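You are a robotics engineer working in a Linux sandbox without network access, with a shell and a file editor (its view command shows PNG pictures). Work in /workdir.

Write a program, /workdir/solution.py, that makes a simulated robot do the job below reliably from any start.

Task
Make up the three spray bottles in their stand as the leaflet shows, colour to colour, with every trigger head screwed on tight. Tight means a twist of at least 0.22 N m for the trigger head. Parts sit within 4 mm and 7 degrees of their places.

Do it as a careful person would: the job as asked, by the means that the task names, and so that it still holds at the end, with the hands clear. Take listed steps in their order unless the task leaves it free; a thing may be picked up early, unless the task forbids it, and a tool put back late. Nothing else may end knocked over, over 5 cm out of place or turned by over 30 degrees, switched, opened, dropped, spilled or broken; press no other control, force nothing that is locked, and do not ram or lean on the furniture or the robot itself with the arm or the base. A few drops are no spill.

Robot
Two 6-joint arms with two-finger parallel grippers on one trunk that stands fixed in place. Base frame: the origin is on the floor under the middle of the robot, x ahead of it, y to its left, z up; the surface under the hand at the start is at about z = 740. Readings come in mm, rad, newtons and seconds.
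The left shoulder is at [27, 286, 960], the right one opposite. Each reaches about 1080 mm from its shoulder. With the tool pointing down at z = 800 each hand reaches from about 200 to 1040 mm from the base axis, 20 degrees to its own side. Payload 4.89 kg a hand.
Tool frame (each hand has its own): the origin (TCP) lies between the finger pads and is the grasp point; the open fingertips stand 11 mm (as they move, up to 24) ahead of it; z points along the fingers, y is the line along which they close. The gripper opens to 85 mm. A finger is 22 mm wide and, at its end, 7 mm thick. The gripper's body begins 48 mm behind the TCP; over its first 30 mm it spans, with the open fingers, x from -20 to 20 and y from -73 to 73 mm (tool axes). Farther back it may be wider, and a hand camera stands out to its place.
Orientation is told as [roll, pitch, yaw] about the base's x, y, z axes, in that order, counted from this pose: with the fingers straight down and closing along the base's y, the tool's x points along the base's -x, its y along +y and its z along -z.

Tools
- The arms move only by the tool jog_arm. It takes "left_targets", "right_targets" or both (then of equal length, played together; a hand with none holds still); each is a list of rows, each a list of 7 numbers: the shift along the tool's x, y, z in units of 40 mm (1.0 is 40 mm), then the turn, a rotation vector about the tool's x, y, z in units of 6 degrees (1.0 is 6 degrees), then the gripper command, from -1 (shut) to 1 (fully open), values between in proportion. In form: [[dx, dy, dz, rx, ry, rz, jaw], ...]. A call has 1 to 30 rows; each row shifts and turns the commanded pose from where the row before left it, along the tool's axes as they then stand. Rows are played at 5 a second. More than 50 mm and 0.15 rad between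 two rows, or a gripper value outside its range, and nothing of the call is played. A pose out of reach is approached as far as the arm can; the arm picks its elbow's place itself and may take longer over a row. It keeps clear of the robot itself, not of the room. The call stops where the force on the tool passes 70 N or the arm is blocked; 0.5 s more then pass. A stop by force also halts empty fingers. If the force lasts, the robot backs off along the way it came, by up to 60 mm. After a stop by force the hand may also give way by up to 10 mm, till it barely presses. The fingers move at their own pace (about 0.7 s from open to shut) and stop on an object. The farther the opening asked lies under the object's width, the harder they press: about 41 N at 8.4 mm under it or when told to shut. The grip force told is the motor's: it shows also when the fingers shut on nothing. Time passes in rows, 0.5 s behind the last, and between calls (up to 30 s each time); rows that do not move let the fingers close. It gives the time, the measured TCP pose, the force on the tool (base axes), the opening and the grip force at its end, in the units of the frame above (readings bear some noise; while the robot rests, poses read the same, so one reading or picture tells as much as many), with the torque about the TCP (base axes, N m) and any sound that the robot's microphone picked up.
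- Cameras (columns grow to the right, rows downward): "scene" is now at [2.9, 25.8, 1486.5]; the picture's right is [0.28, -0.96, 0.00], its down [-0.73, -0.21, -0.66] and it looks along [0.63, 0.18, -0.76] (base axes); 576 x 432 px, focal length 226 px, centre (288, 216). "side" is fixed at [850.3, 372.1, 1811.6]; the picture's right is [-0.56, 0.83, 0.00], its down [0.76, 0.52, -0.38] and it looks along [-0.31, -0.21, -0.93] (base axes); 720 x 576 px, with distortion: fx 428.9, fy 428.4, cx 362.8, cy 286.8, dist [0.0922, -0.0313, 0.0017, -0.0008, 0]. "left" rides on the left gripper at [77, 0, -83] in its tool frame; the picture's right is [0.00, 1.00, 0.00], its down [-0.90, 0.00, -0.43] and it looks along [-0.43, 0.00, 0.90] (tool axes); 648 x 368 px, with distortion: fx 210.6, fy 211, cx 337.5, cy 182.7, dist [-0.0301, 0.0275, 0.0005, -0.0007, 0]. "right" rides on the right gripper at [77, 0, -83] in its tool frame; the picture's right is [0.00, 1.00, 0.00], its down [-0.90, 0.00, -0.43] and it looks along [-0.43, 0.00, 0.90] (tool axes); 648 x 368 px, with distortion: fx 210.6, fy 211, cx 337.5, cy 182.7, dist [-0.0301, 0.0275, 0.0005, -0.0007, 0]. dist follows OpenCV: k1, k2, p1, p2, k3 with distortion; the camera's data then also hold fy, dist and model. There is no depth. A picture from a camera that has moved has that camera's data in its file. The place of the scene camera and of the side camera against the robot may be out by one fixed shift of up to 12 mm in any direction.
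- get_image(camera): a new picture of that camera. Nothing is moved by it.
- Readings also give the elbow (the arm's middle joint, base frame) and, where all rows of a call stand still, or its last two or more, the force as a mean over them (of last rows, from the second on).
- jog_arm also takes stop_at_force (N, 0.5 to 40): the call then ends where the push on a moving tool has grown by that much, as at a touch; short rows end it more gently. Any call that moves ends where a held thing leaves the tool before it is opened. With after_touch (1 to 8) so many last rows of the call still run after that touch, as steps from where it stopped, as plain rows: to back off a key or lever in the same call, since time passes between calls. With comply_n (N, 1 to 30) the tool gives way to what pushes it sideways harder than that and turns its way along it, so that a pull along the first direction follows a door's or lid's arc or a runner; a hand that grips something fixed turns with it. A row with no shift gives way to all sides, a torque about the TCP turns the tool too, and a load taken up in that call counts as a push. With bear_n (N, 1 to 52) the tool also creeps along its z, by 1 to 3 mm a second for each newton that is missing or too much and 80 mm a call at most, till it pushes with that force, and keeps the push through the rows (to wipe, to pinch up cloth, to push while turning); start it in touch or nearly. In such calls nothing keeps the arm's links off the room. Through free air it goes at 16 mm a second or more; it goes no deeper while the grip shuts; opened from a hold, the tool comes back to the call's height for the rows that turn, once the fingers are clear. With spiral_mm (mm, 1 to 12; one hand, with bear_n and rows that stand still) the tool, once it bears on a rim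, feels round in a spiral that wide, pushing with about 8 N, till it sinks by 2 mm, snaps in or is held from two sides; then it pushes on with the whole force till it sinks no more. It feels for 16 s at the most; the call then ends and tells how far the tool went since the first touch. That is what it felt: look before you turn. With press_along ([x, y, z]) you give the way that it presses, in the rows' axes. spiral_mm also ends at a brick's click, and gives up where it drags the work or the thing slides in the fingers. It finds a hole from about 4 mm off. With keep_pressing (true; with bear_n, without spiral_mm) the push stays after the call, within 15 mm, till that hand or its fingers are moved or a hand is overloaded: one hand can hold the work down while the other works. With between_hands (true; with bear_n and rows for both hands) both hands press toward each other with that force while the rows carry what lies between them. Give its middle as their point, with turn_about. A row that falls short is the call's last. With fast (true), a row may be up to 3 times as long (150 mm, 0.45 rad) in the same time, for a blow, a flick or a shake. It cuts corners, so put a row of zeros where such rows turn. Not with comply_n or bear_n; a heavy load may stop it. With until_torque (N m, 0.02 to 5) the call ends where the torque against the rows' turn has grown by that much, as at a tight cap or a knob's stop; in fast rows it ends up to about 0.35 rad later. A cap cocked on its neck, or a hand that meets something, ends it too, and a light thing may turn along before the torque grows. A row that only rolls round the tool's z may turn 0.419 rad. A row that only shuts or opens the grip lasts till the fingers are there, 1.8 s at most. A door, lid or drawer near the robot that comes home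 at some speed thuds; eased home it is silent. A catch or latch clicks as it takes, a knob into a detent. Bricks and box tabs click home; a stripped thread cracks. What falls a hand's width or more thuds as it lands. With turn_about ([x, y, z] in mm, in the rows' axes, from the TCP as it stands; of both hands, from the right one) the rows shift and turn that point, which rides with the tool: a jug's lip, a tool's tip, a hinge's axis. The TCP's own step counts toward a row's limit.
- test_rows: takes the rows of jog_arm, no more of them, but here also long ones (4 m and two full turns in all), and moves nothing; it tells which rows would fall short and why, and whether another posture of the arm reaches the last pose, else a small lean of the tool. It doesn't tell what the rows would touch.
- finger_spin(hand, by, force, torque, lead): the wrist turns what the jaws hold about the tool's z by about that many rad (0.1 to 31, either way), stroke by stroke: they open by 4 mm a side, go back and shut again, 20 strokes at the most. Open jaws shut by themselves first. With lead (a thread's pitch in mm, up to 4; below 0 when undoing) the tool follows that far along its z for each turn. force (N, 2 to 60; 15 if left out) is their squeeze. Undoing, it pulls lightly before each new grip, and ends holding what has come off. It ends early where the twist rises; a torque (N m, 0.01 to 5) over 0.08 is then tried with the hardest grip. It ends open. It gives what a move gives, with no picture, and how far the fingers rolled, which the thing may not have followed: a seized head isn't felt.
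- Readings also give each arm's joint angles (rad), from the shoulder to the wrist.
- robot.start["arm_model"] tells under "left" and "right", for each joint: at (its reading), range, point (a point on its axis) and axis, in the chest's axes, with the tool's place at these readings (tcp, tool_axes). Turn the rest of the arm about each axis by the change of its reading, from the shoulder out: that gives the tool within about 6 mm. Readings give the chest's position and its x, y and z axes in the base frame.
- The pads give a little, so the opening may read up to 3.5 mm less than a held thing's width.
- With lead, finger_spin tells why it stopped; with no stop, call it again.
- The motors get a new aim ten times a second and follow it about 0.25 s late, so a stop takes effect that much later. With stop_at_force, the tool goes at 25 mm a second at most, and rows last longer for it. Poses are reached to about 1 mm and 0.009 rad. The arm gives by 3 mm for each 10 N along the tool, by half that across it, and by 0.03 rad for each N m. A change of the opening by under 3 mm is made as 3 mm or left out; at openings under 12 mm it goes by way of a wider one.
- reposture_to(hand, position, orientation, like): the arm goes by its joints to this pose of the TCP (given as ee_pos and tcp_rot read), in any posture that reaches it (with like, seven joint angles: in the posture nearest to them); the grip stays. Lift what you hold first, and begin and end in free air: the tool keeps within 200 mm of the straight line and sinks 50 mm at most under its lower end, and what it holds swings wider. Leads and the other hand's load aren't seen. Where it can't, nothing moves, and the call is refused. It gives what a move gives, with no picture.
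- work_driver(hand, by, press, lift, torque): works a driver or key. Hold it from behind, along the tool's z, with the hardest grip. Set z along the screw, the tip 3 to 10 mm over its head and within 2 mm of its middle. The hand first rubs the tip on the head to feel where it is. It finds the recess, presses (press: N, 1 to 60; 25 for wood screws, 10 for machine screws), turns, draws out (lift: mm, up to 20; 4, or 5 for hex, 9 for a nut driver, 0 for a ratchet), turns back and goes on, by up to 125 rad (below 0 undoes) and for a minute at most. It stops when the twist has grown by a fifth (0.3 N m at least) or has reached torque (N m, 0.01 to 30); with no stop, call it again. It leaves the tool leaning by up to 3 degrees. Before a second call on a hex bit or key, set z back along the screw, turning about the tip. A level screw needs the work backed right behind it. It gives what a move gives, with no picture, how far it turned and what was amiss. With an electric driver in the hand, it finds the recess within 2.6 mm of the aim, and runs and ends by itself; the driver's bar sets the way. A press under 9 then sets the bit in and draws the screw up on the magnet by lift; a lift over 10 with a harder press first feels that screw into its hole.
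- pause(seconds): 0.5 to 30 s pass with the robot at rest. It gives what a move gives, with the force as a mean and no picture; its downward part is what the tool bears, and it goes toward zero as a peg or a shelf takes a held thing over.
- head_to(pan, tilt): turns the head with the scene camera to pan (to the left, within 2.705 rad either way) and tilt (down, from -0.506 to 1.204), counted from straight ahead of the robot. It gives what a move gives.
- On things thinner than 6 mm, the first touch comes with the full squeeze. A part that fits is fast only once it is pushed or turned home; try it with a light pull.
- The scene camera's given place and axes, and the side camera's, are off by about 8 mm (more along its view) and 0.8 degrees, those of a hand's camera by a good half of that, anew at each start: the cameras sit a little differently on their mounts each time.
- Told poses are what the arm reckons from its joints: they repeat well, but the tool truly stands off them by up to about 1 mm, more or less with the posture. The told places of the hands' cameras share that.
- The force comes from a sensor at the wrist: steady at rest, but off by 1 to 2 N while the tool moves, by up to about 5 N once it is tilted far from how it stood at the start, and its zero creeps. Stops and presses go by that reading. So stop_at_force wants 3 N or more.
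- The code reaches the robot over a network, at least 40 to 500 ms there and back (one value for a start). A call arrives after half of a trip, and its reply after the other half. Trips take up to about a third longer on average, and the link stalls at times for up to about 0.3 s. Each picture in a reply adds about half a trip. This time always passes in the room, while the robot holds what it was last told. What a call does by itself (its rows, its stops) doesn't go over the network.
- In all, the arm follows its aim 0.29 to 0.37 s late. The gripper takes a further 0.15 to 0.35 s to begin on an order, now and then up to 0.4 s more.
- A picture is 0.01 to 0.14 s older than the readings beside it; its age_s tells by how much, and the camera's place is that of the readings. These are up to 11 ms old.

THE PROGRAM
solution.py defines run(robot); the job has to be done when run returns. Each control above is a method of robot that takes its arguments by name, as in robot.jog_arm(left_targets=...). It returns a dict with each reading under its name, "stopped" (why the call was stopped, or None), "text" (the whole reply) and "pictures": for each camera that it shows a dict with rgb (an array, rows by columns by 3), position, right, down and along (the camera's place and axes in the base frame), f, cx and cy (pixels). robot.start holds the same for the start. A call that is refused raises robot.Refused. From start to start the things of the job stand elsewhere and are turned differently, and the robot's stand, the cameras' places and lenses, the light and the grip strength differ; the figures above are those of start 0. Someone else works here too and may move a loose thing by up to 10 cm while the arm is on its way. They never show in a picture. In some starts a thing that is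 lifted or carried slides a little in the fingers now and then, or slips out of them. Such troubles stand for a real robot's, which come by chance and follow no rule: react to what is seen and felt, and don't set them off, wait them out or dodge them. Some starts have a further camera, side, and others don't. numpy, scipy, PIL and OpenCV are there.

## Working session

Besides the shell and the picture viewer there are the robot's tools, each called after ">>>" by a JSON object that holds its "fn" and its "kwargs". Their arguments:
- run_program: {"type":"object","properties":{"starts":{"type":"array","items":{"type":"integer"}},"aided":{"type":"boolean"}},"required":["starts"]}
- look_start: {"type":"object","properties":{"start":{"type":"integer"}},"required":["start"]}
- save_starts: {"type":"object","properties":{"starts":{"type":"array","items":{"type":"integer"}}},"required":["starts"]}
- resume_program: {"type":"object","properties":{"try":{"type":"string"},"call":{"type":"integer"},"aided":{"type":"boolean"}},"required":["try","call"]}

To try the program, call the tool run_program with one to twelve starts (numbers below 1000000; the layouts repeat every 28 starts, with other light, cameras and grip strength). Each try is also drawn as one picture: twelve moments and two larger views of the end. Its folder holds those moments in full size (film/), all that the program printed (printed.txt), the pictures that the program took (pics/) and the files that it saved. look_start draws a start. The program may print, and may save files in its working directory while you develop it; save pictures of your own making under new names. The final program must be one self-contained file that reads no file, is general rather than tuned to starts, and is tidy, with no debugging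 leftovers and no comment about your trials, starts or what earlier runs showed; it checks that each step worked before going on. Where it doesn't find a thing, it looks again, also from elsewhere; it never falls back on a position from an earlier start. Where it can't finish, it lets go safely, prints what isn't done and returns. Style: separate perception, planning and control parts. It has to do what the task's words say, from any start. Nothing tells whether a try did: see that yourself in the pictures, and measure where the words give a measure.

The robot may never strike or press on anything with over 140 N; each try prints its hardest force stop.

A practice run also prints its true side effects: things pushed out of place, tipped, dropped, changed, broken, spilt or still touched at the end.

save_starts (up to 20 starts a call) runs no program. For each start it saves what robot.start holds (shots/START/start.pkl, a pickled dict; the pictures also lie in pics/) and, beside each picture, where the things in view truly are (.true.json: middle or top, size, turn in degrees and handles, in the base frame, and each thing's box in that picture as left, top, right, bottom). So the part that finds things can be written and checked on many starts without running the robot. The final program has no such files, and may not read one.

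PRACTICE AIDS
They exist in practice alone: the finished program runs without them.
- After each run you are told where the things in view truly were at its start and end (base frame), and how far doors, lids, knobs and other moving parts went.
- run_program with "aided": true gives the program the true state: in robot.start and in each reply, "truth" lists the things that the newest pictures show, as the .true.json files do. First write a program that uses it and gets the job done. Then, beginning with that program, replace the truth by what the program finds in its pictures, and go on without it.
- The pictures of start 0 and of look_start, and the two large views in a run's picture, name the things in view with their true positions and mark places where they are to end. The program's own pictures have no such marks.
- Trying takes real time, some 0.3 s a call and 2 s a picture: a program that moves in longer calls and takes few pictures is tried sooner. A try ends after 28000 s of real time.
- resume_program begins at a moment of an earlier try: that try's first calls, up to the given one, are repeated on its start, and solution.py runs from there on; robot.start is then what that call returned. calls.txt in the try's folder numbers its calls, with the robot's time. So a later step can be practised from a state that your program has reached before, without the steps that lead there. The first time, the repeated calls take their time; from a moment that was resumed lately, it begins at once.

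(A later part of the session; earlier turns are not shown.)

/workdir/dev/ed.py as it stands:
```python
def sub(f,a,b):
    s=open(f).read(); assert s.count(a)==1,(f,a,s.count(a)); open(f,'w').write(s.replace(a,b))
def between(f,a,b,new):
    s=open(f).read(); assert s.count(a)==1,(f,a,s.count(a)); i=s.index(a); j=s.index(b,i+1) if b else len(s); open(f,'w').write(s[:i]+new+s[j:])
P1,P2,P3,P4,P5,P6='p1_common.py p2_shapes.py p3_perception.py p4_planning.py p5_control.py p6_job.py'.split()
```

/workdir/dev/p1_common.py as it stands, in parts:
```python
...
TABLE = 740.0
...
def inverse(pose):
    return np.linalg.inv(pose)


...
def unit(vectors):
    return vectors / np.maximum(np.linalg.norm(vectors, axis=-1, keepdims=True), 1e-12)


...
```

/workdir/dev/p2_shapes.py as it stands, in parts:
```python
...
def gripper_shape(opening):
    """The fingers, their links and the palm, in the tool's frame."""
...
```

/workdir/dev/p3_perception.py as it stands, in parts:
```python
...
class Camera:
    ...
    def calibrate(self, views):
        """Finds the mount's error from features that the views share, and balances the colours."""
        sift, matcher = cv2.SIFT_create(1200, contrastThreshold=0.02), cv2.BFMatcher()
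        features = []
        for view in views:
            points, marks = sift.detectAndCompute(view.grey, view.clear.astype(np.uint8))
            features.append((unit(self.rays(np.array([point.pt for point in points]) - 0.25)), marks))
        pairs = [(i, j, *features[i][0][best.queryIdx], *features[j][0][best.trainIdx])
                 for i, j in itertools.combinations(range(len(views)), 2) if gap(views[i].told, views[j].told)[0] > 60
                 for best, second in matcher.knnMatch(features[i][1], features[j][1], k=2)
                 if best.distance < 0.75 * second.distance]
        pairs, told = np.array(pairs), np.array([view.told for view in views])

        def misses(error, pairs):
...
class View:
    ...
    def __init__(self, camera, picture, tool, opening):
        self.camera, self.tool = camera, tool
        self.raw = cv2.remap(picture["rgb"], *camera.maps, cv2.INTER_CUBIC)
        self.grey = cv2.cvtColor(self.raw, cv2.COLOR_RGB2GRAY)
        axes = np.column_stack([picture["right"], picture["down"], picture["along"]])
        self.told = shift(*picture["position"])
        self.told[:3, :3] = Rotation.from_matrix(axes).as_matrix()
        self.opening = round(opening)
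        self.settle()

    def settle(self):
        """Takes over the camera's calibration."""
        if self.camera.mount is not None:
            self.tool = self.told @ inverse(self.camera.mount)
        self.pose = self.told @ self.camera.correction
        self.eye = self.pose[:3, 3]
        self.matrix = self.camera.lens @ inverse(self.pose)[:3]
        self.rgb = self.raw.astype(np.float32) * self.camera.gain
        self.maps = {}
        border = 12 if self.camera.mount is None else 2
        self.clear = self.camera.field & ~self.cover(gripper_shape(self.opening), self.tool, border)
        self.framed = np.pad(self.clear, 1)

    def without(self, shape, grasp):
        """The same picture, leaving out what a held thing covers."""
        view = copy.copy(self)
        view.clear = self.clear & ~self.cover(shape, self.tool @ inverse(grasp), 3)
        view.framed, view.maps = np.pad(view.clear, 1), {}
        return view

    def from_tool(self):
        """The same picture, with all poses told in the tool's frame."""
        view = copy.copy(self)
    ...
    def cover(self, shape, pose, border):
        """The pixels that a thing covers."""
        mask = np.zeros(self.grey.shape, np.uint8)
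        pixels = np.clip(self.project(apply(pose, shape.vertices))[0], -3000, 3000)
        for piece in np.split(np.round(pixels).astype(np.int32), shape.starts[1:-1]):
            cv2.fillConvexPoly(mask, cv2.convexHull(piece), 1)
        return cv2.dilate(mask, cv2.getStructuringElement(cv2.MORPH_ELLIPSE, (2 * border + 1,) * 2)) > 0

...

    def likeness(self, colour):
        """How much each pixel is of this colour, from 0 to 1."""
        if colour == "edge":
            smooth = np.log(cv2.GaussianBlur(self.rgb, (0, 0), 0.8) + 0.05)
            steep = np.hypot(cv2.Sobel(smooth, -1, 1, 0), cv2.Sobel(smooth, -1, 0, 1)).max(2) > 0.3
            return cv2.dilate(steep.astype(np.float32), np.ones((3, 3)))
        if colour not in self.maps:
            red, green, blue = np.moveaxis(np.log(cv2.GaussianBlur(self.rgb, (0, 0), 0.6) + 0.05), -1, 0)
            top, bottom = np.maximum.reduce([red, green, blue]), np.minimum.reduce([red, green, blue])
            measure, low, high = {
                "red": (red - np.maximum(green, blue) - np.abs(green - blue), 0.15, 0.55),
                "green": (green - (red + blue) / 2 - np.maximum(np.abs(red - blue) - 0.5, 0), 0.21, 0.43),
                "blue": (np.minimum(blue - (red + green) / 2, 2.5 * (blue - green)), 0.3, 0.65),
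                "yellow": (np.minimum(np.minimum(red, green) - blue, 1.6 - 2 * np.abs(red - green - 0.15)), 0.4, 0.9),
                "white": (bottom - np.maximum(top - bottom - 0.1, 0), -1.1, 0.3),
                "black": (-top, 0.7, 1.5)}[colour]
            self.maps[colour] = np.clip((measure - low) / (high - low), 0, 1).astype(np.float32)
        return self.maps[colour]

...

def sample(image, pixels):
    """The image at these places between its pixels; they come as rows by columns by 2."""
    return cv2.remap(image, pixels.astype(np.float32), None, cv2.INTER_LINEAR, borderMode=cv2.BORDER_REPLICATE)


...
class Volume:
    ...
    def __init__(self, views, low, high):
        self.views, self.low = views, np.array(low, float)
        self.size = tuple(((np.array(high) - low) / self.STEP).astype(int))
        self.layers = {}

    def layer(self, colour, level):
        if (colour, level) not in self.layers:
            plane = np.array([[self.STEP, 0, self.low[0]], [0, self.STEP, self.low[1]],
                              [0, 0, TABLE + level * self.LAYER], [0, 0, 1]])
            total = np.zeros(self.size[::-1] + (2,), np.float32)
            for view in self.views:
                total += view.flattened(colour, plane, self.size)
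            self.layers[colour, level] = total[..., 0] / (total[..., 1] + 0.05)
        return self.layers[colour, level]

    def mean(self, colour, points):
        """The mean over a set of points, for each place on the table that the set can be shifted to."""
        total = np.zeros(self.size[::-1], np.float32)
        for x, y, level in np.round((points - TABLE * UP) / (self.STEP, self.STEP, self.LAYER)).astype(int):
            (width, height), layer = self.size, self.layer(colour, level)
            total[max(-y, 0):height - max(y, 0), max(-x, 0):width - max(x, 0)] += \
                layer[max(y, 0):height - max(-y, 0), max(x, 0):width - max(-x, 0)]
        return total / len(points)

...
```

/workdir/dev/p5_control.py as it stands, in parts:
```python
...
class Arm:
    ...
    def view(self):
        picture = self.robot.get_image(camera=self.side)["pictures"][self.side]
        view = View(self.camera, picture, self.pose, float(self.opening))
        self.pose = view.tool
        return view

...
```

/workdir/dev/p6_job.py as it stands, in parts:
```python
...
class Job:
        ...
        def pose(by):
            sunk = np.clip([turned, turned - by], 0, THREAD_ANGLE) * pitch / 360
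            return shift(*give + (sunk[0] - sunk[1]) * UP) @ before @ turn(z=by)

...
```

```bash
cd /workdir/dev; cat p6_job.py
```

```text
# ======================================================================================
# The job
# ======================================================================================

SURVEY = {
    "right": [(470, -330, 1080, 0, 15, 0), (580, -200, 1090, -80, 10, 0), (720, -300, 1070, 0, 5, -10),
              (720, -60, 1070, 20, 0, 0), (560, -120, 1090, 80, 10, 0), (460, -30, 1080, 10, 15, 10),
              (540, -330, 1080, 80, 0, -10)],
    "left": [(470, 720, 1080, 10, 15, 0), (580, 660, 1090, 80, 10, 0), (700, 720, 1080, 0, 5, 10),
             (600, 560, 1080, -80, 10, 10), (740, 470, 1070, 15, 0, 0), (700, 200, 1070, 0, 5, -10),
             (560, 260, 1090, -80, 10, 0), (470, 150, 1080, 0, 15, 0), (540, 380, 1080, 80, 5, -10),
             (470, 440, 1070, 0, 15, 0)]}
DROPS_IN_FROM = {"bottle": 15, "collar": 12, "tube": 10, "head": 7}
PROBING_STEP = {"bottle": 6, "collar": 4, "tube": 7, "head": 3}
THREAD_ANGLE = 740.0
TIGHTENING_TORQUE = 0.36
JAMMING_TORQUE = 0.25
POCKET_PLAY = 6.0


class Job:
    """The steps of the leaflet, each checked and, where it went wrong, taken again."""

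    def __init__(self, robot):
        self.arms = {side: Arm(robot, side) for side in PARKING}
        self.scene = Scene()
        self.planner = Planner(self.scene, list(self.arms.values()))
        self.working = None
        self.held = None
        self.pockets = {}

    def do(self):
        scene = self.scene
        self.survey()
        self.read_stand()
        for parts in (scene.bottles.values(), scene.collars, scene.tubes, scene.heads.values()):
            self.fit_all(list(parts))

    # ---- getting about

    def use(self, arm):
        """Makes way for this arm: the other one goes to its parking place."""
        if self.working not in (None, arm):
            self.travel(self.working, PARKING[self.working.side])
        self.working = arm

    def travel(self, arm, goal, onward=()):
        """Takes a hand, and what it holds, to a pose; only if it could also go on along the onward poses."""
        self.use(arm)
        spheres = self.held.spheres if self.held else hand_spheres(round(float(arm.opening)))
        path = self.planner.route(arm, arm.pose, goal, spheres, self.held and self.held.part)
        if path is None or not arm.can_follow([*path, *onward]):
            self.planner.shun(goal)
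            raise Blocked("no way there")
        arrived = arm.follow(path)
        self.check_hold()
        if not arrived:
            self.planner.shun(goal)
            arm.rise(25)
            raise Blocked("stopped on the way")

    # ---- looking

    def survey(self):
        """Takes pictures of the whole table with both hands' cameras, from above all that stands on it."""
        for arm in self.arms.values():
            arm.rise(max(1110 - arm.pose[2, 3], 1))
        triplets = []
        for side, stations in SURVEY.items():
            arm, taken = self.arms[side], []
            other, = set(self.arms.values()) - {arm}
            other.follow([PARKING[other.side]])
            for station in stations:
                taken.append(arm.views(tool_pose(station[:3], *station[3:]) @ TRIPLET))
            arm.camera.calibrate([view for triplet in taken for view in triplet[:2]])
            for view in itertools.chain(*taken):
                view.settle()
            triplets += taken
            self.working = arm
        self.scene.take_in(triplets, self.scene.parts)
        self.scene.find_spots([triplet[0] for triplet in triplets])

    def look(self, point, distance, arm=None, subject=None, toward=UP):
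        """Three pictures of a point, from places next to each other."""
        held = self.held
        arms = [held.arm] if held else [arm] if arm else self.planner.arms
        for _ in range(6):
            found = self.planner.viewpoint(point, distance, arms, held.spheres if held else hand_spheres(85), subject, toward)
            if found is None:
                break
            arm, poses = found
            with contextlib.suppress(Blocked):
                self.travel(arm, poses[0], poses[1:])
                if held:
                    return [view.without(held.part.shape, held.grasp) for view in arm.views(poses)]
                arm.set_opening(85)
                return arm.views(poses)
        raise Blocked("no place to look from")

    def find(self, part):
        """Looks for a part that isn't where it was: on the seats near that place, then ever farther from it."""
        scene, near = self.scene, part.last_seen
        with contextlib.suppress(Blocked):
            if self.find_on_seat(part):
                return
        places = sorted(block((330, 560, 790), range(-380, 800, 230), (TABLE,)), key=lambda place: np.linalg.norm(place - near))
        sights = [(np.r_[near[:2], TABLE], side) for side in ((0, 0, 1), (-1, 1, 2), (-1, -1, 2))]
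        for place, toward in sights + [(place, UP) for place in places]:
            with contextlib.suppress(Blocked):
                first = self.look(place, 340, toward=np.array(toward))
                scene.take_in([first], [part], (place[:2] - 300, place[:2] + 300))
                if part.pose is not None:
                    other_side = unit((part.middle - first[0].eye) * (1, 1, 0)) + 3 * UP
                    second = self.look(part.middle, 240, subject=part, toward=other_side)
                    if scene.choose(part, first + second, [part.pose]):
                        return
            part.pose = None
        raise Failure(f"the {part.name} is nowhere to be seen")

    def find_on_seat(self, part):
        """Whether a part has dropped onto a seat near where it was lost; it may sit there, or be perched on it."""
        for seat in self.seats(part):
            targets = self.targets(part, seat)
            if np.linalg.norm((targets[0, :3, 3] - part.last_seen)[:2]) < 70:
                views = self.look(apply(targets[0], part.shape.vertices[-1] * UP), 240)
                if part.kind != "head" and self.scene.sits(part, targets[0], views):
                    part.pose, part.seat, part.done = targets[0], seat, True
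                    return True
                turns = targets if part.kind == "head" else targets[:1]
                part.seat = seat
                for height in (-2, 14, 28):
                    if self.scene.choose(part, views, shift(z=height) @ turns, tries=len(turns)):
                        offset = part.pose[:3, 3] - targets[0, :3, 3]
                        on_thread = part.kind == "head" and np.linalg.norm(offset[:2]) < 5 and offset[2] < 6
                        part.seat = seat if on_thread else None
                        return True
                part.seat = None
        return False

    def find_stand(self):
        """Looks where the stand is now, with all that sits in it. Tells how far it has moved."""
        stand = self.scene.stand
        corners = apply(stand.pose, STAND.vertices)
        for toward in (0, 0, 1), (-1, 1, 2), (-1, -1, 2):
            if self.scene.look_closely(stand, self.look(stand.middle, 400, subject=stand, toward=np.array(toward))):
                return np.abs(apply(stand.pose, STAND.vertices) - corners).max()
        raise Trouble("the stand can't be made out")

    def read_stand(self):
        """Looks at the stand's long sides till its front and the colour of each pocket are plain."""
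        stand, views = self.scene.stand, []
        if stand.pose is None:
            self.find(stand)
        for x, side in itertools.product((0, -90, 90), (-1, 1)):
            with contextlib.suppress(Blocked):
                toward = stand.pose[:3, :3] @ (0, side, 1)
                views += self.look(apply(stand.pose, (x, 28 * side, 30)), 280, subject=stand, toward=toward)
            self.scene.choose(stand, views, [stand.pose])
            front, colours, sureness = read_marks(stand.pose, views)
            if sureness > 3:
                break
        stand.pose, self.pockets = front, dict(zip(colours, POCKETS))

    # ---- choosing what to do

    def seats(self, part):
        """What a part can still go on."""
        if part.kind in ("stand", "bottle"):
            return [self.scene.stand] * (part.kind == "bottle")
        taken = [other.seat for other in self.scene.parts if other.kind == part.kind and other is not part]
        return [bottle for bottle in self.scene.bottles.values()
                if bottle not in taken and (part.kind != "head" or bottle.colour == part.colour)]

    def targets(self, part, seat):
        """The poses in which a part sits on its seat. For a head, the first is the handiest to start its thread from."""
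        x = self.pockets[part.colour] if part.kind == "bottle" else 0
        yaws = np.arange(0, 360, {"bottle": 180, "head": 15}.get(part.kind, 30))
        if part.kind == "head":
            front = 180 * round(yaw_of(inverse(seat.pose) @ self.scene.stand.pose) / 180)
            yaws = front + THREAD_ANGLE - 2 * POCKET_PLAY + yaws
        return np.array([seat.pose @ shift(x, 0, SEAT_HEIGHTS[part.kind]) @ turn(z=yaw) for yaw in yaws])

    def plan(self, part, seat):
        return self.planner.next_move(part, part.pose, seat, part.pose[None] if part.seat else self.targets(part, seat))

    def plan_surely(self, part, seat):
        """The best move whose end the robot itself finds clear of its body."""
        for _ in range(6):
            move = self.plan(part, seat)
            if move is None or part.seat:
                return move
            self.use(move.arm)
            placing = move.target @ move.grasp
            path = self.planner.route(move.arm, move.arm.pose, shift(z=move.hover) @ placing, move.spheres, part)
            if path is None or move.arm.can_follow([*path, placing]):
                return move
            self.planner.shun(placing)
        return None

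    def choose_work(self, parts):
        """The part to fit next and its seat, such that the other parts get seats that suit them too."""
        pairs = [(part, seat) for part in parts for seat in self.seats(part)]
        if parts[0].kind in ("bottle", "head"):
            return min(pairs, key=lambda pair: (not pair[0].seat, pair[0].troubles // 2, tilt_of(pair[0].pose) // 30))
        moves = [self.plan(*pair) for pair in pairs]
        costs = np.reshape([move.cost + 3 * (move.arm is not self.working) if move else 1e3 for move in moves], (len(parts), -1))
        rows, columns = linear_sum_assignment(costs)
        first = np.argmin(costs[rows, columns] + [1e3 * (part.troubles // 2) for part in parts])
        return pairs[rows[first] * costs.shape[1] + columns[first]]

    def fit_all(self, parts):
        """Puts each of three parts of a kind on its seat."""
        part = None
        for _ in range(22):
            for lost in parts:
                if lost.pose is None:
                    self.find(lost)
            left = [part for part in parts if not part.done]
            if not left:
                return
            if part not in left:
                part, seat = self.choose_work(left)
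            try:
                self.advance(part, seat)
            except Trouble as trouble:
                print(f"{part.name}: {trouble}; trying again")
                self.let_go()
                part.troubles += 1
                if part.troubles > 6:
                    break
                part = None
        raise Failure(f"the {parts[0].kind}s could not all be fitted")

    def advance(self, part, seat):
        """Looks at a part closely, and takes it one step on: toward its seat, onto it, or down its thread."""
        move = self.plan(part, seat)
        point = (part.pose @ move.grasp)[:3, 3] if move else part.middle
        for _ in range(2):
            views, before = self.look(point, 200, move and move.arm, part), part.middle
            if not self.scene.look_closely(part, views):
                part.lose(before)
                raise Trouble("it isn't where it was")
            point = part.middle
            if np.linalg.norm(point - before) < 25:
                break
        move = self.plan_surely(part, seat)
        if move is None:
            self.planner.shun(views[0].tool)
            raise Trouble("no room to take it")
        self.take(move, views)
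        if part.seat:
            self.screw_on(move)
        else:
            self.lift(move)
            self.put(move)
            self.release(move)
            if move.seat:
                self.check_seat(move)

    # ---- taking and putting

    def take(self, move, views):
        """Grips a part, after making sure on the way down that it hasn't been moved."""
        arm, part = move.arm, move.part
        grasping = part.pose @ move.grasp
        self.travel(arm, grasping @ shift(z=-STAND_OFF), [grasping, shift(*move.lift[-1]) @ grasping])
        arm.set_opening(move.grip.opening)
        try:
            for back in (32, 0):
                view = arm.view()
                if not self.scene.still_there(part, view, views):
                    raise Trouble("it has been moved")
                views, grasping = [*views, view], part.pose @ move.grasp
                arm.follow([grasping @ shift(z=(inverse(grasping) @ arm.pose)[2, 3])])
                if arm.feel_to(grasping @ shift(z=-back)) > 4:
                    self.planner.shun(grasping)
                    raise Trouble("the hand met something")
            if arm.stopped:
                arm.follow([arm.pose @ shift(z=-1.5)])
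            if not self.scene.still_there(part, arm.view(), views):
                raise Trouble("it isn't between the fingers")
            arm.set_opening(move.grip.squeeze)
            if not arm.holds(move.grip):
                self.planner.shun(grasping)
                raise Trouble("the grip failed")
        except Trouble:
            arm.set_opening(move.grip.opening)
            arm.follow([grasping @ shift(z=-STAND_OFF)])
            raise
        self.held, move.origin = move, part.pose

    def lift(self, move):
        arm, start = move.arm, move.arm.pose
        lifted = arm.follow([shift(*step) @ start for step in move.lift], stop_at_force=20)
        self.check_hold()
        if not lifted:
            self.planner.shun(start)
            raise Trouble("it is caught on something")
        move.part.turned = 0.0

    def check_hold(self):
        move = self.held
        if move and not move.arm.holds(move.grip):
            self.held = None
            move.part.lose(apply(move.arm.pose @ inverse(move.grasp), move.part.shape.middle))
            move.arm.set_opening(move.grip.opening)
            move.arm.rise(30)
            raise Trouble("it slipped out of the fingers")

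    def aim(self, move):
        """Brings the held part over its target, going by what the camera shows of both."""
        arm, part, seat = move.arm, move.part, move.seat
        for _ in range(3):
            hover = shift(z=move.hover) @ move.target @ move.grasp
            try:
                self.travel(arm, self.planner.peek(move, hover) if seat else hover, [hover, move.target @ move.grasp])
            except Blocked:
                self.travel(arm, hover, [move.target @ move.grasp])
            views = arm.views([arm.pose, hover] if seat else [hover])
            self.check_hold()
            squash = min((arm.opening + 0.2) / move.grip.width, 1) if part.kind == "bottle" else 1
            move.grasp = held_grasp(part, move.grasp, views, squash)
            if not seat:
                break
            on_seat = inverse(seat.pose) @ move.target
            sighted = self.scene.sight_seat(seat, [view.without(part.shape, move.grasp) for view in views])
            moved = not sighted and self.find_stand() > 5
            move.target = seat.pose @ on_seat
            if not moved:
                break
        else:
            raise Trouble("its seat isn't where it was")
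        arrived = arm.follow([shift(z=move.hover) @ move.target @ move.grasp], stop_at_force=10)
        self.check_hold()
        if not arrived:
            raise Trouble("it can't be brought over its place")

    def put(self, move):
        """Lowers the held part till it rests on its target; where it meets a rim, it is tried all round that place."""
        arm, kind = move.arm, move.part.kind
        slack = DROPS_IN_FROM[kind] if move.seat else 11
        for ring in (0, 1, 1.75) if move.seat else (0, 0):
            self.aim(move)
            resting_tool = move.target @ move.grasp
            offsets = [apply(turn(z=angle + 40 * ring), (ring * PROBING_STEP[kind], 0, 0)) for angle in range(0, 360, 60)]
            for x, y, _ in [np.zeros(3)] + offsets * (ring > 0):
                if x or y:
                    arm.follow([shift(x, y, move.hover) @ resting_tool])
                arm.feel_to(shift(x, y, -3) @ resting_tool)
                self.check_hold()
                if arm.pose[2, 3] < resting_tool[2, 3] + slack:
                    return
                arm.rise(resting_tool[2, 3] + move.hover - arm.pose[2, 3])
        raise Trouble("it doesn't go in")

    def release(self, move):
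        """Opens the fingers and draws the hand back."""
        arm, part = move.arm, move.part
        part.pose, self.held = arm.pose @ inverse(move.grasp), None
        arm.set_opening(move.grip.opening)
        arm.follow([arm.pose @ shift(z=-STAND_OFF)])

    def check_seat(self, move):
        """Makes sure that a part has stayed on its seat."""
        part, scene = move.part, self.scene
        part.pose, top = move.target, apply(move.target, part.shape.vertices[-1] * UP)
        if not (scene.sits(part, move.target, [move.arm.view()]) or scene.sits(part, move.target, self.look(top, 220))):
            part.lose(top)
            raise Trouble("it isn't plainly on its seat")
        part.seat, part.done = move.seat, part.kind != "head"

    def let_go(self):
        """Puts a part that is still in the hand back where it came from, or else gently down where it is."""
        move = self.held
        if move and not move.part.seat:
            move.target, move.seat = move.origin, None
            try:
                self.put(move)
            except Trouble:
                if self.held:
                    underside = apply(move.arm.pose @ inverse(move.grasp), move.part.shape.vertices)[:, 2].min()
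                    move.arm.feel_to(shift(z=TABLE - underside) @ move.arm.pose, 4)
        if self.held:
            self.release(move)

    # ---- screwing

    def twist(self, move, angle, step, pitch=THREAD_PITCH, **options):
        """Turns the held head about its neck and along its thread, giving way to its push; below zero is on."""
        arm, head = move.arm, move.part
        before, turned = head.pose, head.turned
        give = np.clip(0.12 * (arm.load - np.clip(arm.load, -1.5, 1.5)), -1, 1)

        def pose(by):
            sunk = np.clip([turned, turned - by], 0, THREAD_ANGLE) * pitch / 360
            return shift(*give + (sunk[0] - sunk[1]) * UP) @ before @ turn(z=by)

        poses = [before, *map(pose, np.linspace(0, angle, int(abs(angle) / step) + 2)[1:])]
        arm.jog(np.array(poses) @ move.grasp, **options)
        by = angle / 2 + wrap(yaw_of(arm.pose @ inverse(move.grasp)) - yaw_of(before) - angle / 2)
        head.pose, head.turned = pose(by), turned - by
        self.check_hold()

    def regrip(self, move, sense):
        """Lets go of a head on its neck, turns the hand back by half a turn and takes the head again."""
        arm, head = move.arm, move.part
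        arm.set_opening(move.grip.opening)
        self.held = None
        arm.follow([shift(z=48) @ head.pose @ turn(z=-sense * angle) @ move.grasp for angle in (0, 90, 180)])
        move.grasp = turn(z=180) @ move.grasp
        if arm.feel_to(head.pose @ move.grasp) > 3:
            arm.rise(STAND_OFF)
            raise Trouble("the hand met something")
        arm.set_opening(move.grip.squeeze)
        self.held = move

    def unscrew(self, move):
        """Turns a head back to the start of its thread, and on till that jams its bottle in the pocket."""
        arm, head, running = move.arm, move.part, True
        while head.turned > -30:
            room = self.planner.twist_room(arm, 1) - 3
            if room < 3:
                self.regrip(move, 1)
            elif head.turned > THREAD_ANGLE - 25:
                self.twist(move, min(room, 30), 2)
            elif running and head.turned > 20:
                self.twist(move, min(room, head.turned - 15, 230), 8, until_torque=JAMMING_TORQUE)
                running = not arm.stopped
            elif arm.twisting > -JAMMING_TORQUE:
                self.twist(move, 1.2, 2)
            else:
                break
        head.turned = 0.0
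        return arm.twisting <= -JAMMING_TORQUE

    def set_on_anew(self, move, angle):
        """Lifts a head off its jammed bottle, turns it by this angle and lowers it onto the thread again."""
        arm, head = move.arm, move.part
        resting = head.pose
        head.pose = shift(z=9) @ resting
        arm.follow([blend(resting, head.pose, share) @ move.grasp for share in (0.2, 0.5, 1)])
        for _ in range(2):
            self.twist(move, angle / 2, 8, pitch=0, until_torque=JAMMING_TORQUE)
        head.pose, head.turned = shift(z=-9) @ head.pose, 0.0
        arm.feel_to(shift(z=-2) @ head.pose @ move.grasp, 4)

    def start_thread(self, move):
        """Brings a head to the start of its thread, turned such that its nozzle will end at the front."""
        head, start = move.part, yaw_of(self.scene.stand.pose) + THREAD_ANGLE - POCKET_PLAY
        for attempt in range(5):
            engaged = self.unscrew(move)
            angle = wrap(start - yaw_of(head.pose))
            if engaged and abs(angle) < 2.5 + attempt:
                return
            ways = [way - 2 for way in (angle, angle - np.copysign(360, angle))
                    if abs(way) < self.planner.twist_room(move.arm, np.sign(way)) - 6]
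            if ways:
                self.set_on_anew(move, ways[0])
            else:
                self.twist(move, -3, 2)
                self.regrip(move, np.sign(angle))
        raise Trouble("its thread doesn't bite")

    def tighten(self, move):
        """Runs a head down its thread, then turns it by small steps till the torque at rest is enough."""
        arm, head, running = move.arm, move.part, True
        while arm.twisting < TIGHTENING_TORQUE:
            room, ahead = self.planner.twist_room(arm, -1) - 3, THREAD_ANGLE - 20 - head.turned
            if ahead < -230:
                raise Trouble("it doesn't run down its thread")
            if room < 8:
                self.regrip(move, -1)
            elif running and ahead > 5:
                self.twist(move, -min(room, ahead, 230), 8, until_torque=0.15)
                running = not arm.stopped
            else:
                self.twist(move, -2.5 if arm.twisting < 0.1 else -1, 3)

    def screw_on(self, move):
        """Screws a head on tight and turns its bottle straight. If the nozzle isn't at the front, it is to be done again."""
        head = move.part
        self.start_thread(move)
        self.tighten(move)
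        turned, askew = head.turned, wrap(yaw_of(head.pose) + POCKET_PLAY - yaw_of(self.scene.stand.pose))
        self.twist(move, POCKET_PLAY - np.clip(askew / 2, -3, 3), 1.5, pitch=0)
        head.turned, move.target = turned, head.pose
        self.release(move)
        if turned < THREAD_ANGLE - 120:
            raise Trouble("it has jammed on its thread")
        self.check_seat(move)
        head.rounds += 1
        head.done = abs(askew) < 6 or head.rounds > 2

    # ---- ending

    def finish(self):
        """Lets go of what is held, takes the hands away and tells what isn't done."""
        with contextlib.suppress(Trouble):
            self.let_go()
            self.use(None)
        left = [part.name for part in self.scene.parts[1:] if not part.done]
        print("Not done: " + ", ".join(left) if left else "All three bottles are made up.")


def run(robot):
    job = Job(robot)
    try:
        job.do()
    except (Failure, Trouble, robot.Refused) as problem:
        print("Giving up:", problem)
    job.finish()
```

```bash
cd /workdir; ls runs/024_start39/pics | head -12; ls runs/024_start39/pics | wc -l; cat runs/024_start39/pics/005*.json | head -c 900; echo; ls shots | tr '\n' ' '; cat dev/lib.py; free -m; nproc; ls -la runs/024_start*/calls.txt runs/024_start*/printed.txt
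```

```text
000_left.json
000_left.png
000_right.json
000_right.png
000_scene.json
000_scene.png
000_side.json
000_side.png
006_right.json
006_right.png
008_right.json
008_right.png
110

0 1 10 11 12 13 14 15 16 17 18 19 2 20 21 22 23 24 25 26 27 3 4 5 6 7 8 9 import pickle,glob,os,sys,time,json
_d=os.path.dirname(os.path.abspath(__file__))
for _f in sorted(glob.glob(_d+'/p[0-9]_*.py')): exec(compile(open(_f).read(),_f,'exec'))
np.set_printoptions(suppress=True,linewidth=200,precision=2)
def tool_of(p):
    T=np.eye(4)
    if 'tool' in p: T[:3,3],T[:3,:3]=p['tool']; return T
    C=np.eye(4); C[:3,:3]=Rotation.from_matrix(np.column_stack([p['right'],p['down'],p['along']])).as_matrix(); C[:3,3]=p['position']
    a=unit(np.array([-0.4304,0,0.9026])); M=np.eye(4); M[:3,:3]=np.column_stack([[0,1,0],np.cross(a,[0,1,0]),a]); M[:3,3]=76.87,0,-82.87
    return C@inverse(M)
def load(run,keep=lambda p:True,cal=lambda p:p['tag'] in('cal','cal0','cal1'),redo=False):
    S=pickle.load(open(f'/workdir/runs/{run}/shots.pkl','rb')); cams={}; V=[]
    for p in S:
        c=cams.setdefault(p['cam'],None) or Camera(p); cams[p['cam']]=c
        v=View(c,p,tool_of(p),p.get('opening',85)); v.tag=p['tag']; v.p=p; V.append(v)
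    f=f'/workdir/runs/{run}/cal.pkl'
    if os.path.exists(f) and not redo:
        for k,(a,b) in pickle.load(open(f,'rb')).items(): cams[k].correction,cams[k].gain=a,b; cams[k].mount=np.mean([inverse(v.tool)@v.told for v in V if v.camera is cams[k]],axis=0)
    else:
        for k,c in cams.items(): c.calibrate([v for v in V if v.camera is c and cal(v.p)])
        pickle.dump({k:(c.correction,c.gain) for k,c in cams.items()},open(f,'wb'))
    for v in V: v.settle()
    return [v for v in V if keep(v.p)]
def truth(V):
    T=[]
    for v in V:
        for t in v.p.get('truth') or []:
            if 'centre' in t and not any(t['name']==u['name'] and np.linalg.norm(np.subtract(t['centre'],u['centre']))<8 for u in T): T.append(t)
    return T
def tile(ims,cols,f='/workdir/dev/m.png'):
    h=max(i.shape[0] for i in ims); w=max(i.shape[1] for i in ims); rows=(len(ims)+cols-1)//cols
    M=np.zeros((rows*h,cols*w,3),np.uint8)
    for k,i in enumerate(ims):
        if i.ndim==2: i=np.dstack([i]*3)
        M[k//cols*h:k//cols*h+i.shape[0],k%cols*w:k%cols*w+i.shape[1]]=i
    cv2.imwrite(f,M[:,:,::-1])
RUNS=sorted(os.path.basename(r) for r in glob.glob('/workdir/runs/012_*'))
def crop(v,things,centre,half,s=4,gain=1.0):
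    px=v.project(np.array(centre,float))[0]; o=np.round(px-half).astype(int)
    M=np.array([[s,0,-s*(o[0]-.5)-.5],[0,s,-s*(o[1]-.5)-.5]],float)
    im=cv2.warpAffine((np.clip(v.rgb*gain*.8,0,1)**.8*255).astype(np.uint8),M,(int(2*half*s),)*2,flags=cv2.INTER_CUBIC)
    for shape,pose in things:
        c=contour(shape,pose,v,spacing=8/s)
        if c is None: continue
        for q in c[1]@M[:,:2].T+M[:,2]: cv2.circle(im,tuple((q*16).astype(int)),12,(255,0,255),-1,cv2.LINE_AA,4)
    return im
def show(shape,pose,V,n=5,size=300,gain=1.0,fill=1.15):
    c=apply(pose,shape.middle); out=[]
    for v in nearest_views(V,c,n) if n else V:
        half=max(10,int(shape.radius*fill*210/v.project(c)[1])); out.append(crop(v,[(shape,pose)],c,half,size/2/half,gain))
    return out
def pz(shape,pose): return '%s yaw %.1f tilt %.1f'%(apply(pose,shape.middle).round(1),yaw_of(pose),tilt_of(pose))
               total        used        free      shared  buff/cache   available
Mem:            3984         368        3504          13         342        3616
Swap:              0           0           0
2
-rw-r--r-- 1 agent agent 22369 Jan  1  1970 runs/024_start32/calls.txt
-rw-r--r-- 1 agent agent   213 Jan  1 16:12 runs/024_start32/printed.txt
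-rw-r--r-- 1 agent agent 15419 Jan  1  1970 runs/024_start37/calls.txt
-rw-r--r-- 1 agent agent    70 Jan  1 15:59 runs/024_start37/printed.txt
-rw-r--r-- 1 agent agent  2007 Jan  1  1970 runs/024_start39/calls.txt
-rw-r--r-- 1 agent agent     0 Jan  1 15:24 runs/024_start39/printed.txt
-rw-r--r-- 1 agent agent  2001 Jan  1  1970 runs/024_start40/calls.txt
-rw-r--r-- 1 agent agent     0 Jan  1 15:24 runs/024_start40/printed.txt
-rw-r--r-- 1 agent agent 12435 Jan  1  1970 runs/024_start50/calls.txt
-rw-r--r-- 1 agent agent   447 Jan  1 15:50 runs/024_start50/printed.txt
-rw-r--r-- 1 agent agent 15718 Jan  1  1970 runs/024_start53/calls.txt
-rw-r--r-- 1 agent agent    70 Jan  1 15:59 runs/024_start53/printed.txt
-rw-r--r-- 1 agent agent 11160 Jan  1  1970 runs/024_start54/calls.txt
-rw-r--r-- 1 agent agent   486 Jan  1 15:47 runs/024_start54/printed.txt
-rw-r--r-- 1 agent agent  2035 Jan  1  1970 runs/024_start55/calls.txt
-rw-r--r-- 1 agent agent     0 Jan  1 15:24 runs/024_start55/printed.txtcat: 'runs/024_start39/pics/005*.json': No such file or directory
```

```bash
cd /workdir; for s in 37 53 32 50 54; do echo == $s; sed -n 104,110p runs/024_start$s/calls.txt; done
```

```text
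== 37
104 121.0 s get_image
105 122.3 s jog_arm
106 122.6 s get_image
107 123.0 s test_rows
108 127.7 s jog_arm
109 129.1 s jog_arm
110 129.5 s get_image
== 53
104 121.0 s get_image
105 122.4 s jog_arm
106 122.7 s get_image
107 123.1 s test_rows
108 128.6 s jog_arm
109 129.1 s get_image
110 130.7 s jog_arm
== 32
104 114.3 s get_image
105 115.7 s jog_arm
106 115.9 s get_image
107 116.3 s test_rows
108 120.2 s jog_arm
109 120.6 s get_image
110 122.0 s jog_arm
== 50
104 105.8 s get_image
105 106.9 s jog_arm
106 107.0 s get_image
107 107.2 s test_rows
108 111.8 s jog_arm
109 112.1 s get_image
110 113.5 s jog_arm
== 54
104 142.2 s get_image
105 143.7 s jog_arm
106 144.1 s get_image
107 144.8 s test_rows
108 148.7 s jog_arm
109 149.3 s test_rows
110 155.2 s jog_arm
```

```bash
cd /workdir/dev; cat ed.py; cat > /tmp/e.py <<'E'
import sys; sys.path.insert(0,'/workdir/dev')
from ed import *
sub(P3,"""            points, marks = sift.detectAndCompute(view.grey, view.clear.astype(np.uint8))""",
"""            points, marks = sift.detectAndCompute(cv2.cvtColor(view.raw, cv2.COLOR_RGB2GRAY), view.clear.astype(np.uint8))""")
sub(P3,"""        self.grey = cv2.cvtColor(self.raw, cv2.COLOR_RGB2GRAY)
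""","")
sub(P3,"""        self.rgb = self.raw.astype(np.float32) * self.camera.gain
        self.maps = {}
        border = 12 if self.camera.mount is None else 2
        self.clear = self.camera.field & ~self.cover(gripper_shape(self.opening), self.tool, border)
        self.framed = np.pad(self.clear, 1)
""","""        border = 12 if self.camera.mount is None else 2
        self.framed = np.pad(self.camera.field & ~self.cover(gripper_shape(self.opening), self.tool, border), 1)

    @property
    def clear(self):
        \"\"\"The pixels that show the room, and not the gripper.\"\"\"
        return self.framed[1:-1, 1:-1]

    @property
    @functools.lru_cache(8)
    def rgb(self):
        return self.raw.astype(np.float32) * self.camera.gain
""")
sub(P3,"""        view.clear = self.clear & ~self.cover(shape, self.tool @ inverse(grasp), 3)
        view.framed, view.maps = np.pad(view.clear, 1), {}
""","""        view.framed = np.pad(self.clear & ~self.cover(shape, self.tool @ inverse(grasp), 3), 1)
""")
sub(P3,"mask = np.zeros(self.grey.shape, np.uint8)","mask = np.zeros(self.raw.shape[:2], np.uint8)")
between(P3,"    def likeness(self, colour):","def sample(image",'''    @functools.lru_cache(24)
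    def likeness(self, colour):
        """How much each pixel is of this colour, or on an edge, from 0 to 1."""
        if colour == "edge":
            smooth = np.log(cv2.GaussianBlur(self.rgb, (0, 0), 0.8) + 0.05)
            steep = np.hypot(cv2.Sobel(smooth, -1, 1, 0), cv2.Sobel(smooth, -1, 0, 1)).max(2) > 0.3
            return cv2.dilate(steep.astype(np.float32), np.ones((3, 3)))
        red, green, blue = cv2.split(np.log(cv2.GaussianBlur(self.rgb, (0, 0), 0.6) + 0.05))
        top, bottom = np.maximum(np.maximum(red, green), blue), np.minimum(np.minimum(red, green), blue)
        measure, low, high = {
            "red": (red - np.maximum(green, blue) - np.abs(green - blue), 0.15, 0.55),
            "green": (green - (red + blue) / 2 - np.maximum(np.abs(red - blue) - 0.5, 0), 0.21, 0.43),
            "blue": (np.minimum(blue - (red + green) / 2, 2.5 * (blue - green)), 0.3, 0.65),
            "yellow": (np.minimum(np.minimum(red, green) - blue, 1.6 - 2 * np.abs(red - green - 0.15)), 0.4, 0.9),
            "white": (bottom - np.maximum(top - bottom - 0.1, 0), -1.1, 0.3),
            "black": (-top, 0.7, 1.5)}[colour]
        return np.clip((measure - low) / (high - low), 0, 1)

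    @functools.lru_cache(20)
    def weighted(self, colour):
        """A colour's likeness times a weight, and that weight; steep sights count the most."""
        rays = self.camera.rays(np.indices(self.camera.size).reshape(2, -1).T) @ self.pose[:3, :3].T
        weight = 255 * np.clip(-unit(rays)[:, 2], 0, 1).reshape(self.camera.size).T ** 2 * self.clear
        return np.dstack([self.likeness(colour) * weight, weight]).round().astype(np.uint8)

    def flattened(self, colour, plane, size):
        """The weighted likeness laid on a plane, which is given as a 4 x 3 matrix from cells to space."""
        flags = cv2.INTER_LINEAR | cv2.WARP_INVERSE_MAP
        return cv2.warpPerspective(self.weighted(colour), self.matrix @ plane, size, flags=flags) / np.float32(255)


''')
sub(P3,"        self.layers = {}\n","        self.layer = functools.lru_cache(40)(self.slice)\n")
between(P3,"    def layer(self, colour, level):","    def mean(self, colour",'''    def slice(self, colour, level):
        plane = np.array([[self.STEP, 0, self.low[0]], [0, self.STEP, self.low[1]], [0, 0, TABLE + level * self.LAYER], [0, 0, 1]])
        total = sum(view.flattened(colour, plane, self.size) for view in self.views)
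        return total[..., 0] / (total[..., 1] + 0.05)

''')
E
python3 /tmp/e.py; sed -i 's/self.layer = functools.lru_cache(40)(self.slice)/self.layer = functools.lru_cache(40)(self.slice)/' p3_perception.py; OMP_NUM_THREADS=1 python3 mem.py 024_start37
```

```text
def sub(f,a,b):
    s=open(f).read(); assert s.count(a)==1,(f,a,s.count(a)); open(f,'w').write(s.replace(a,b))
def between(f,a,b,new):
    s=open(f).read(); assert s.count(a)==1,(f,a,s.count(a)); i=s.index(a); j=s.index(b,i+1) if b else len(s); open(f,'w').write(s[:i]+new+s[j:])
P1,P2,P3,P4,P5,P6='p1_common.py p2_shapes.py p3_perception.py p4_planning.py p5_control.py p6_job.py'.split()
base 96/96 MB
log 122/121 MB
views 171/171 MB 51
take_in 305/398 MB 34.67908310890198 []
spots 305/398 MB 35.10549235343933
```

```bash
cd /workdir; cat runs/024_start50/printed.txt; awk '$1>=495 && $1<=600' runs/024_start50/dbg.txt | cut -c1-190
```

```text
533 tube: it isn't plainly on its seat; trying again
565 tube: no room to take it; trying again
573 tube: no room to take it; trying again
580 tube: no room to take it; trying again
588 tube: no room to take it; trying again
595 tube: no room to take it; trying again
602 tube: no room to take it; trying again
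602 Giving up: the tubes could not all be fitted
605 Not done: red head, blue head, green head, tube
calls 605 robot s 1043 real s 1502
496 843   jog r 25 {'stop_at_force': 5.0} [585.3, 110.2, 967.8] yaw -26.9 F [0.6, 0.0, 0.1] Tz 0.02 o 10.1 stopped in row 20 (right hand): the force on the tool change 
499 855   jog r 25 {'stop_at_force': 5.0} [578.3, 112.8, 967.5] yaw -26.3 F [1.7, -0.2, 0.5] Tz 0.02 o 10.1 stopped in row 21 (right hand): the force on the tool change 
502 867   jog r 25 {'stop_at_force': 5.0} [572.4, 108.0, 969.9] yaw -26.8 F [2.0, -1.0, 0.8] Tz 0.0 o 10.1 stopped in row 19 (right hand): the force on the tool change 
505 880   jog r 25 {'stop_at_force': 5.0} [574.5, 100.5, 968.2] yaw -26.9 F [0.6, -0.4, 0.4] Tz 0.02 o 10.1 stopped in row 21 (right hand): the force on the tool change 
508 892   jog r 25 {'stop_at_force': 5.0} [580.5, 98.3, 966.9] yaw -26.9 F [0.9, -0.6, 0.9] Tz 0.01 o 10.1 stopped in row 21 (right hand): the force on the tool change 
511 905   jog r 25 {'stop_at_force': 5.0} [586.5, 102.5, 966.9] yaw -26.5 F [0.6, -0.4, 0.2] Tz 0.0 o 10.1 stopped in row 21 (right hand): the force on the tool change 
517 910  held  d [0. 0. 0.] [0. 0. 0.] [ 581.6  103.8 1025. ] y33 t0 err [-22.4  10.8  -6. ] (y-52 t17)
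517 910  seat blue bottle True 0.51 [582.4 105.  838.6] y94 t0 err [-0.6  0.  -0.4] (y95 t0)
519 921   jog r 25 {'stop_at_force': 5.0} [581.2, 107.1, 967.8] yaw -26.1 F [0.6, -0.7, 0.5] Tz 0.02 o 10.1 stopped in row 21 (right hand): the force on the tool change 
522 934   jog r 25 {'stop_at_force': 5.0} [584.4, 118.9, 955.9] yaw -26.4 F [1.2, 0.0, 0.5] Tz 0.02 o 10.1 stopped in row 25 (right hand): the force on the tool change 
522 934  put o 10.1 rel target [ 3.6 12.3  1.9]
525 938  sits False 0.01 [582.4 105.1 852.9] y34 t0 err [ -5.6 114.1  -1.1] (y-54 t0)
533 946  sits False 0.14 [582.4 105.1 852.9] y34 t0 err [ -5.6 114.1  -1.1] (y-54 t0)
533 946 !! tube: it isn't plainly on its seat; trying again
533 946 FIND tube [582. 105. 940.]
540 952  sits False 0.14 [582.4 105.1 852.9] y94 t0 err [ -5.6 114.1  -1.1] (y-54 t0)
547 960 take_in missing [] 35819
558 981 CK tube
565 988 close tube True 0.61 [720.2  80.2 749.1] y124 t87 err [0.2 0.2 1.1] (y-40 t87)
565 988 !! tube: no room to take it; trying again
565 988 CK tube
573 996 close tube True 0.55 [720.2  80.2 749.4] y124 t86 err [0.2 0.2 1.4] (y-40 t87)
573 996 !! tube: no room to take it; trying again
573 996 CK tube
580 1005 close tube True 0.55 [720.2  80.2 749.9] y125 t86 err [0.2 0.2 1.9] (y-40 t87)
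580 1005 !! tube: no room to take it; trying again
580 1005 CK tube
588 1019 close tube True 0.58 [720.4  80.5 749.9] y120 t88 err [0.4 0.5 1.9] (y-40 t87)
588 1019 !! tube: no room to take it; trying again
588 1019 CK tube
595 1026 close tube True 0.57 [720.4  80.5 749.7] y120 t87 err [0.4 0.5 1.7] (y-40 t87)
595 1026 !! tube: no room to take it; trying again
595 1026 CK tube
```

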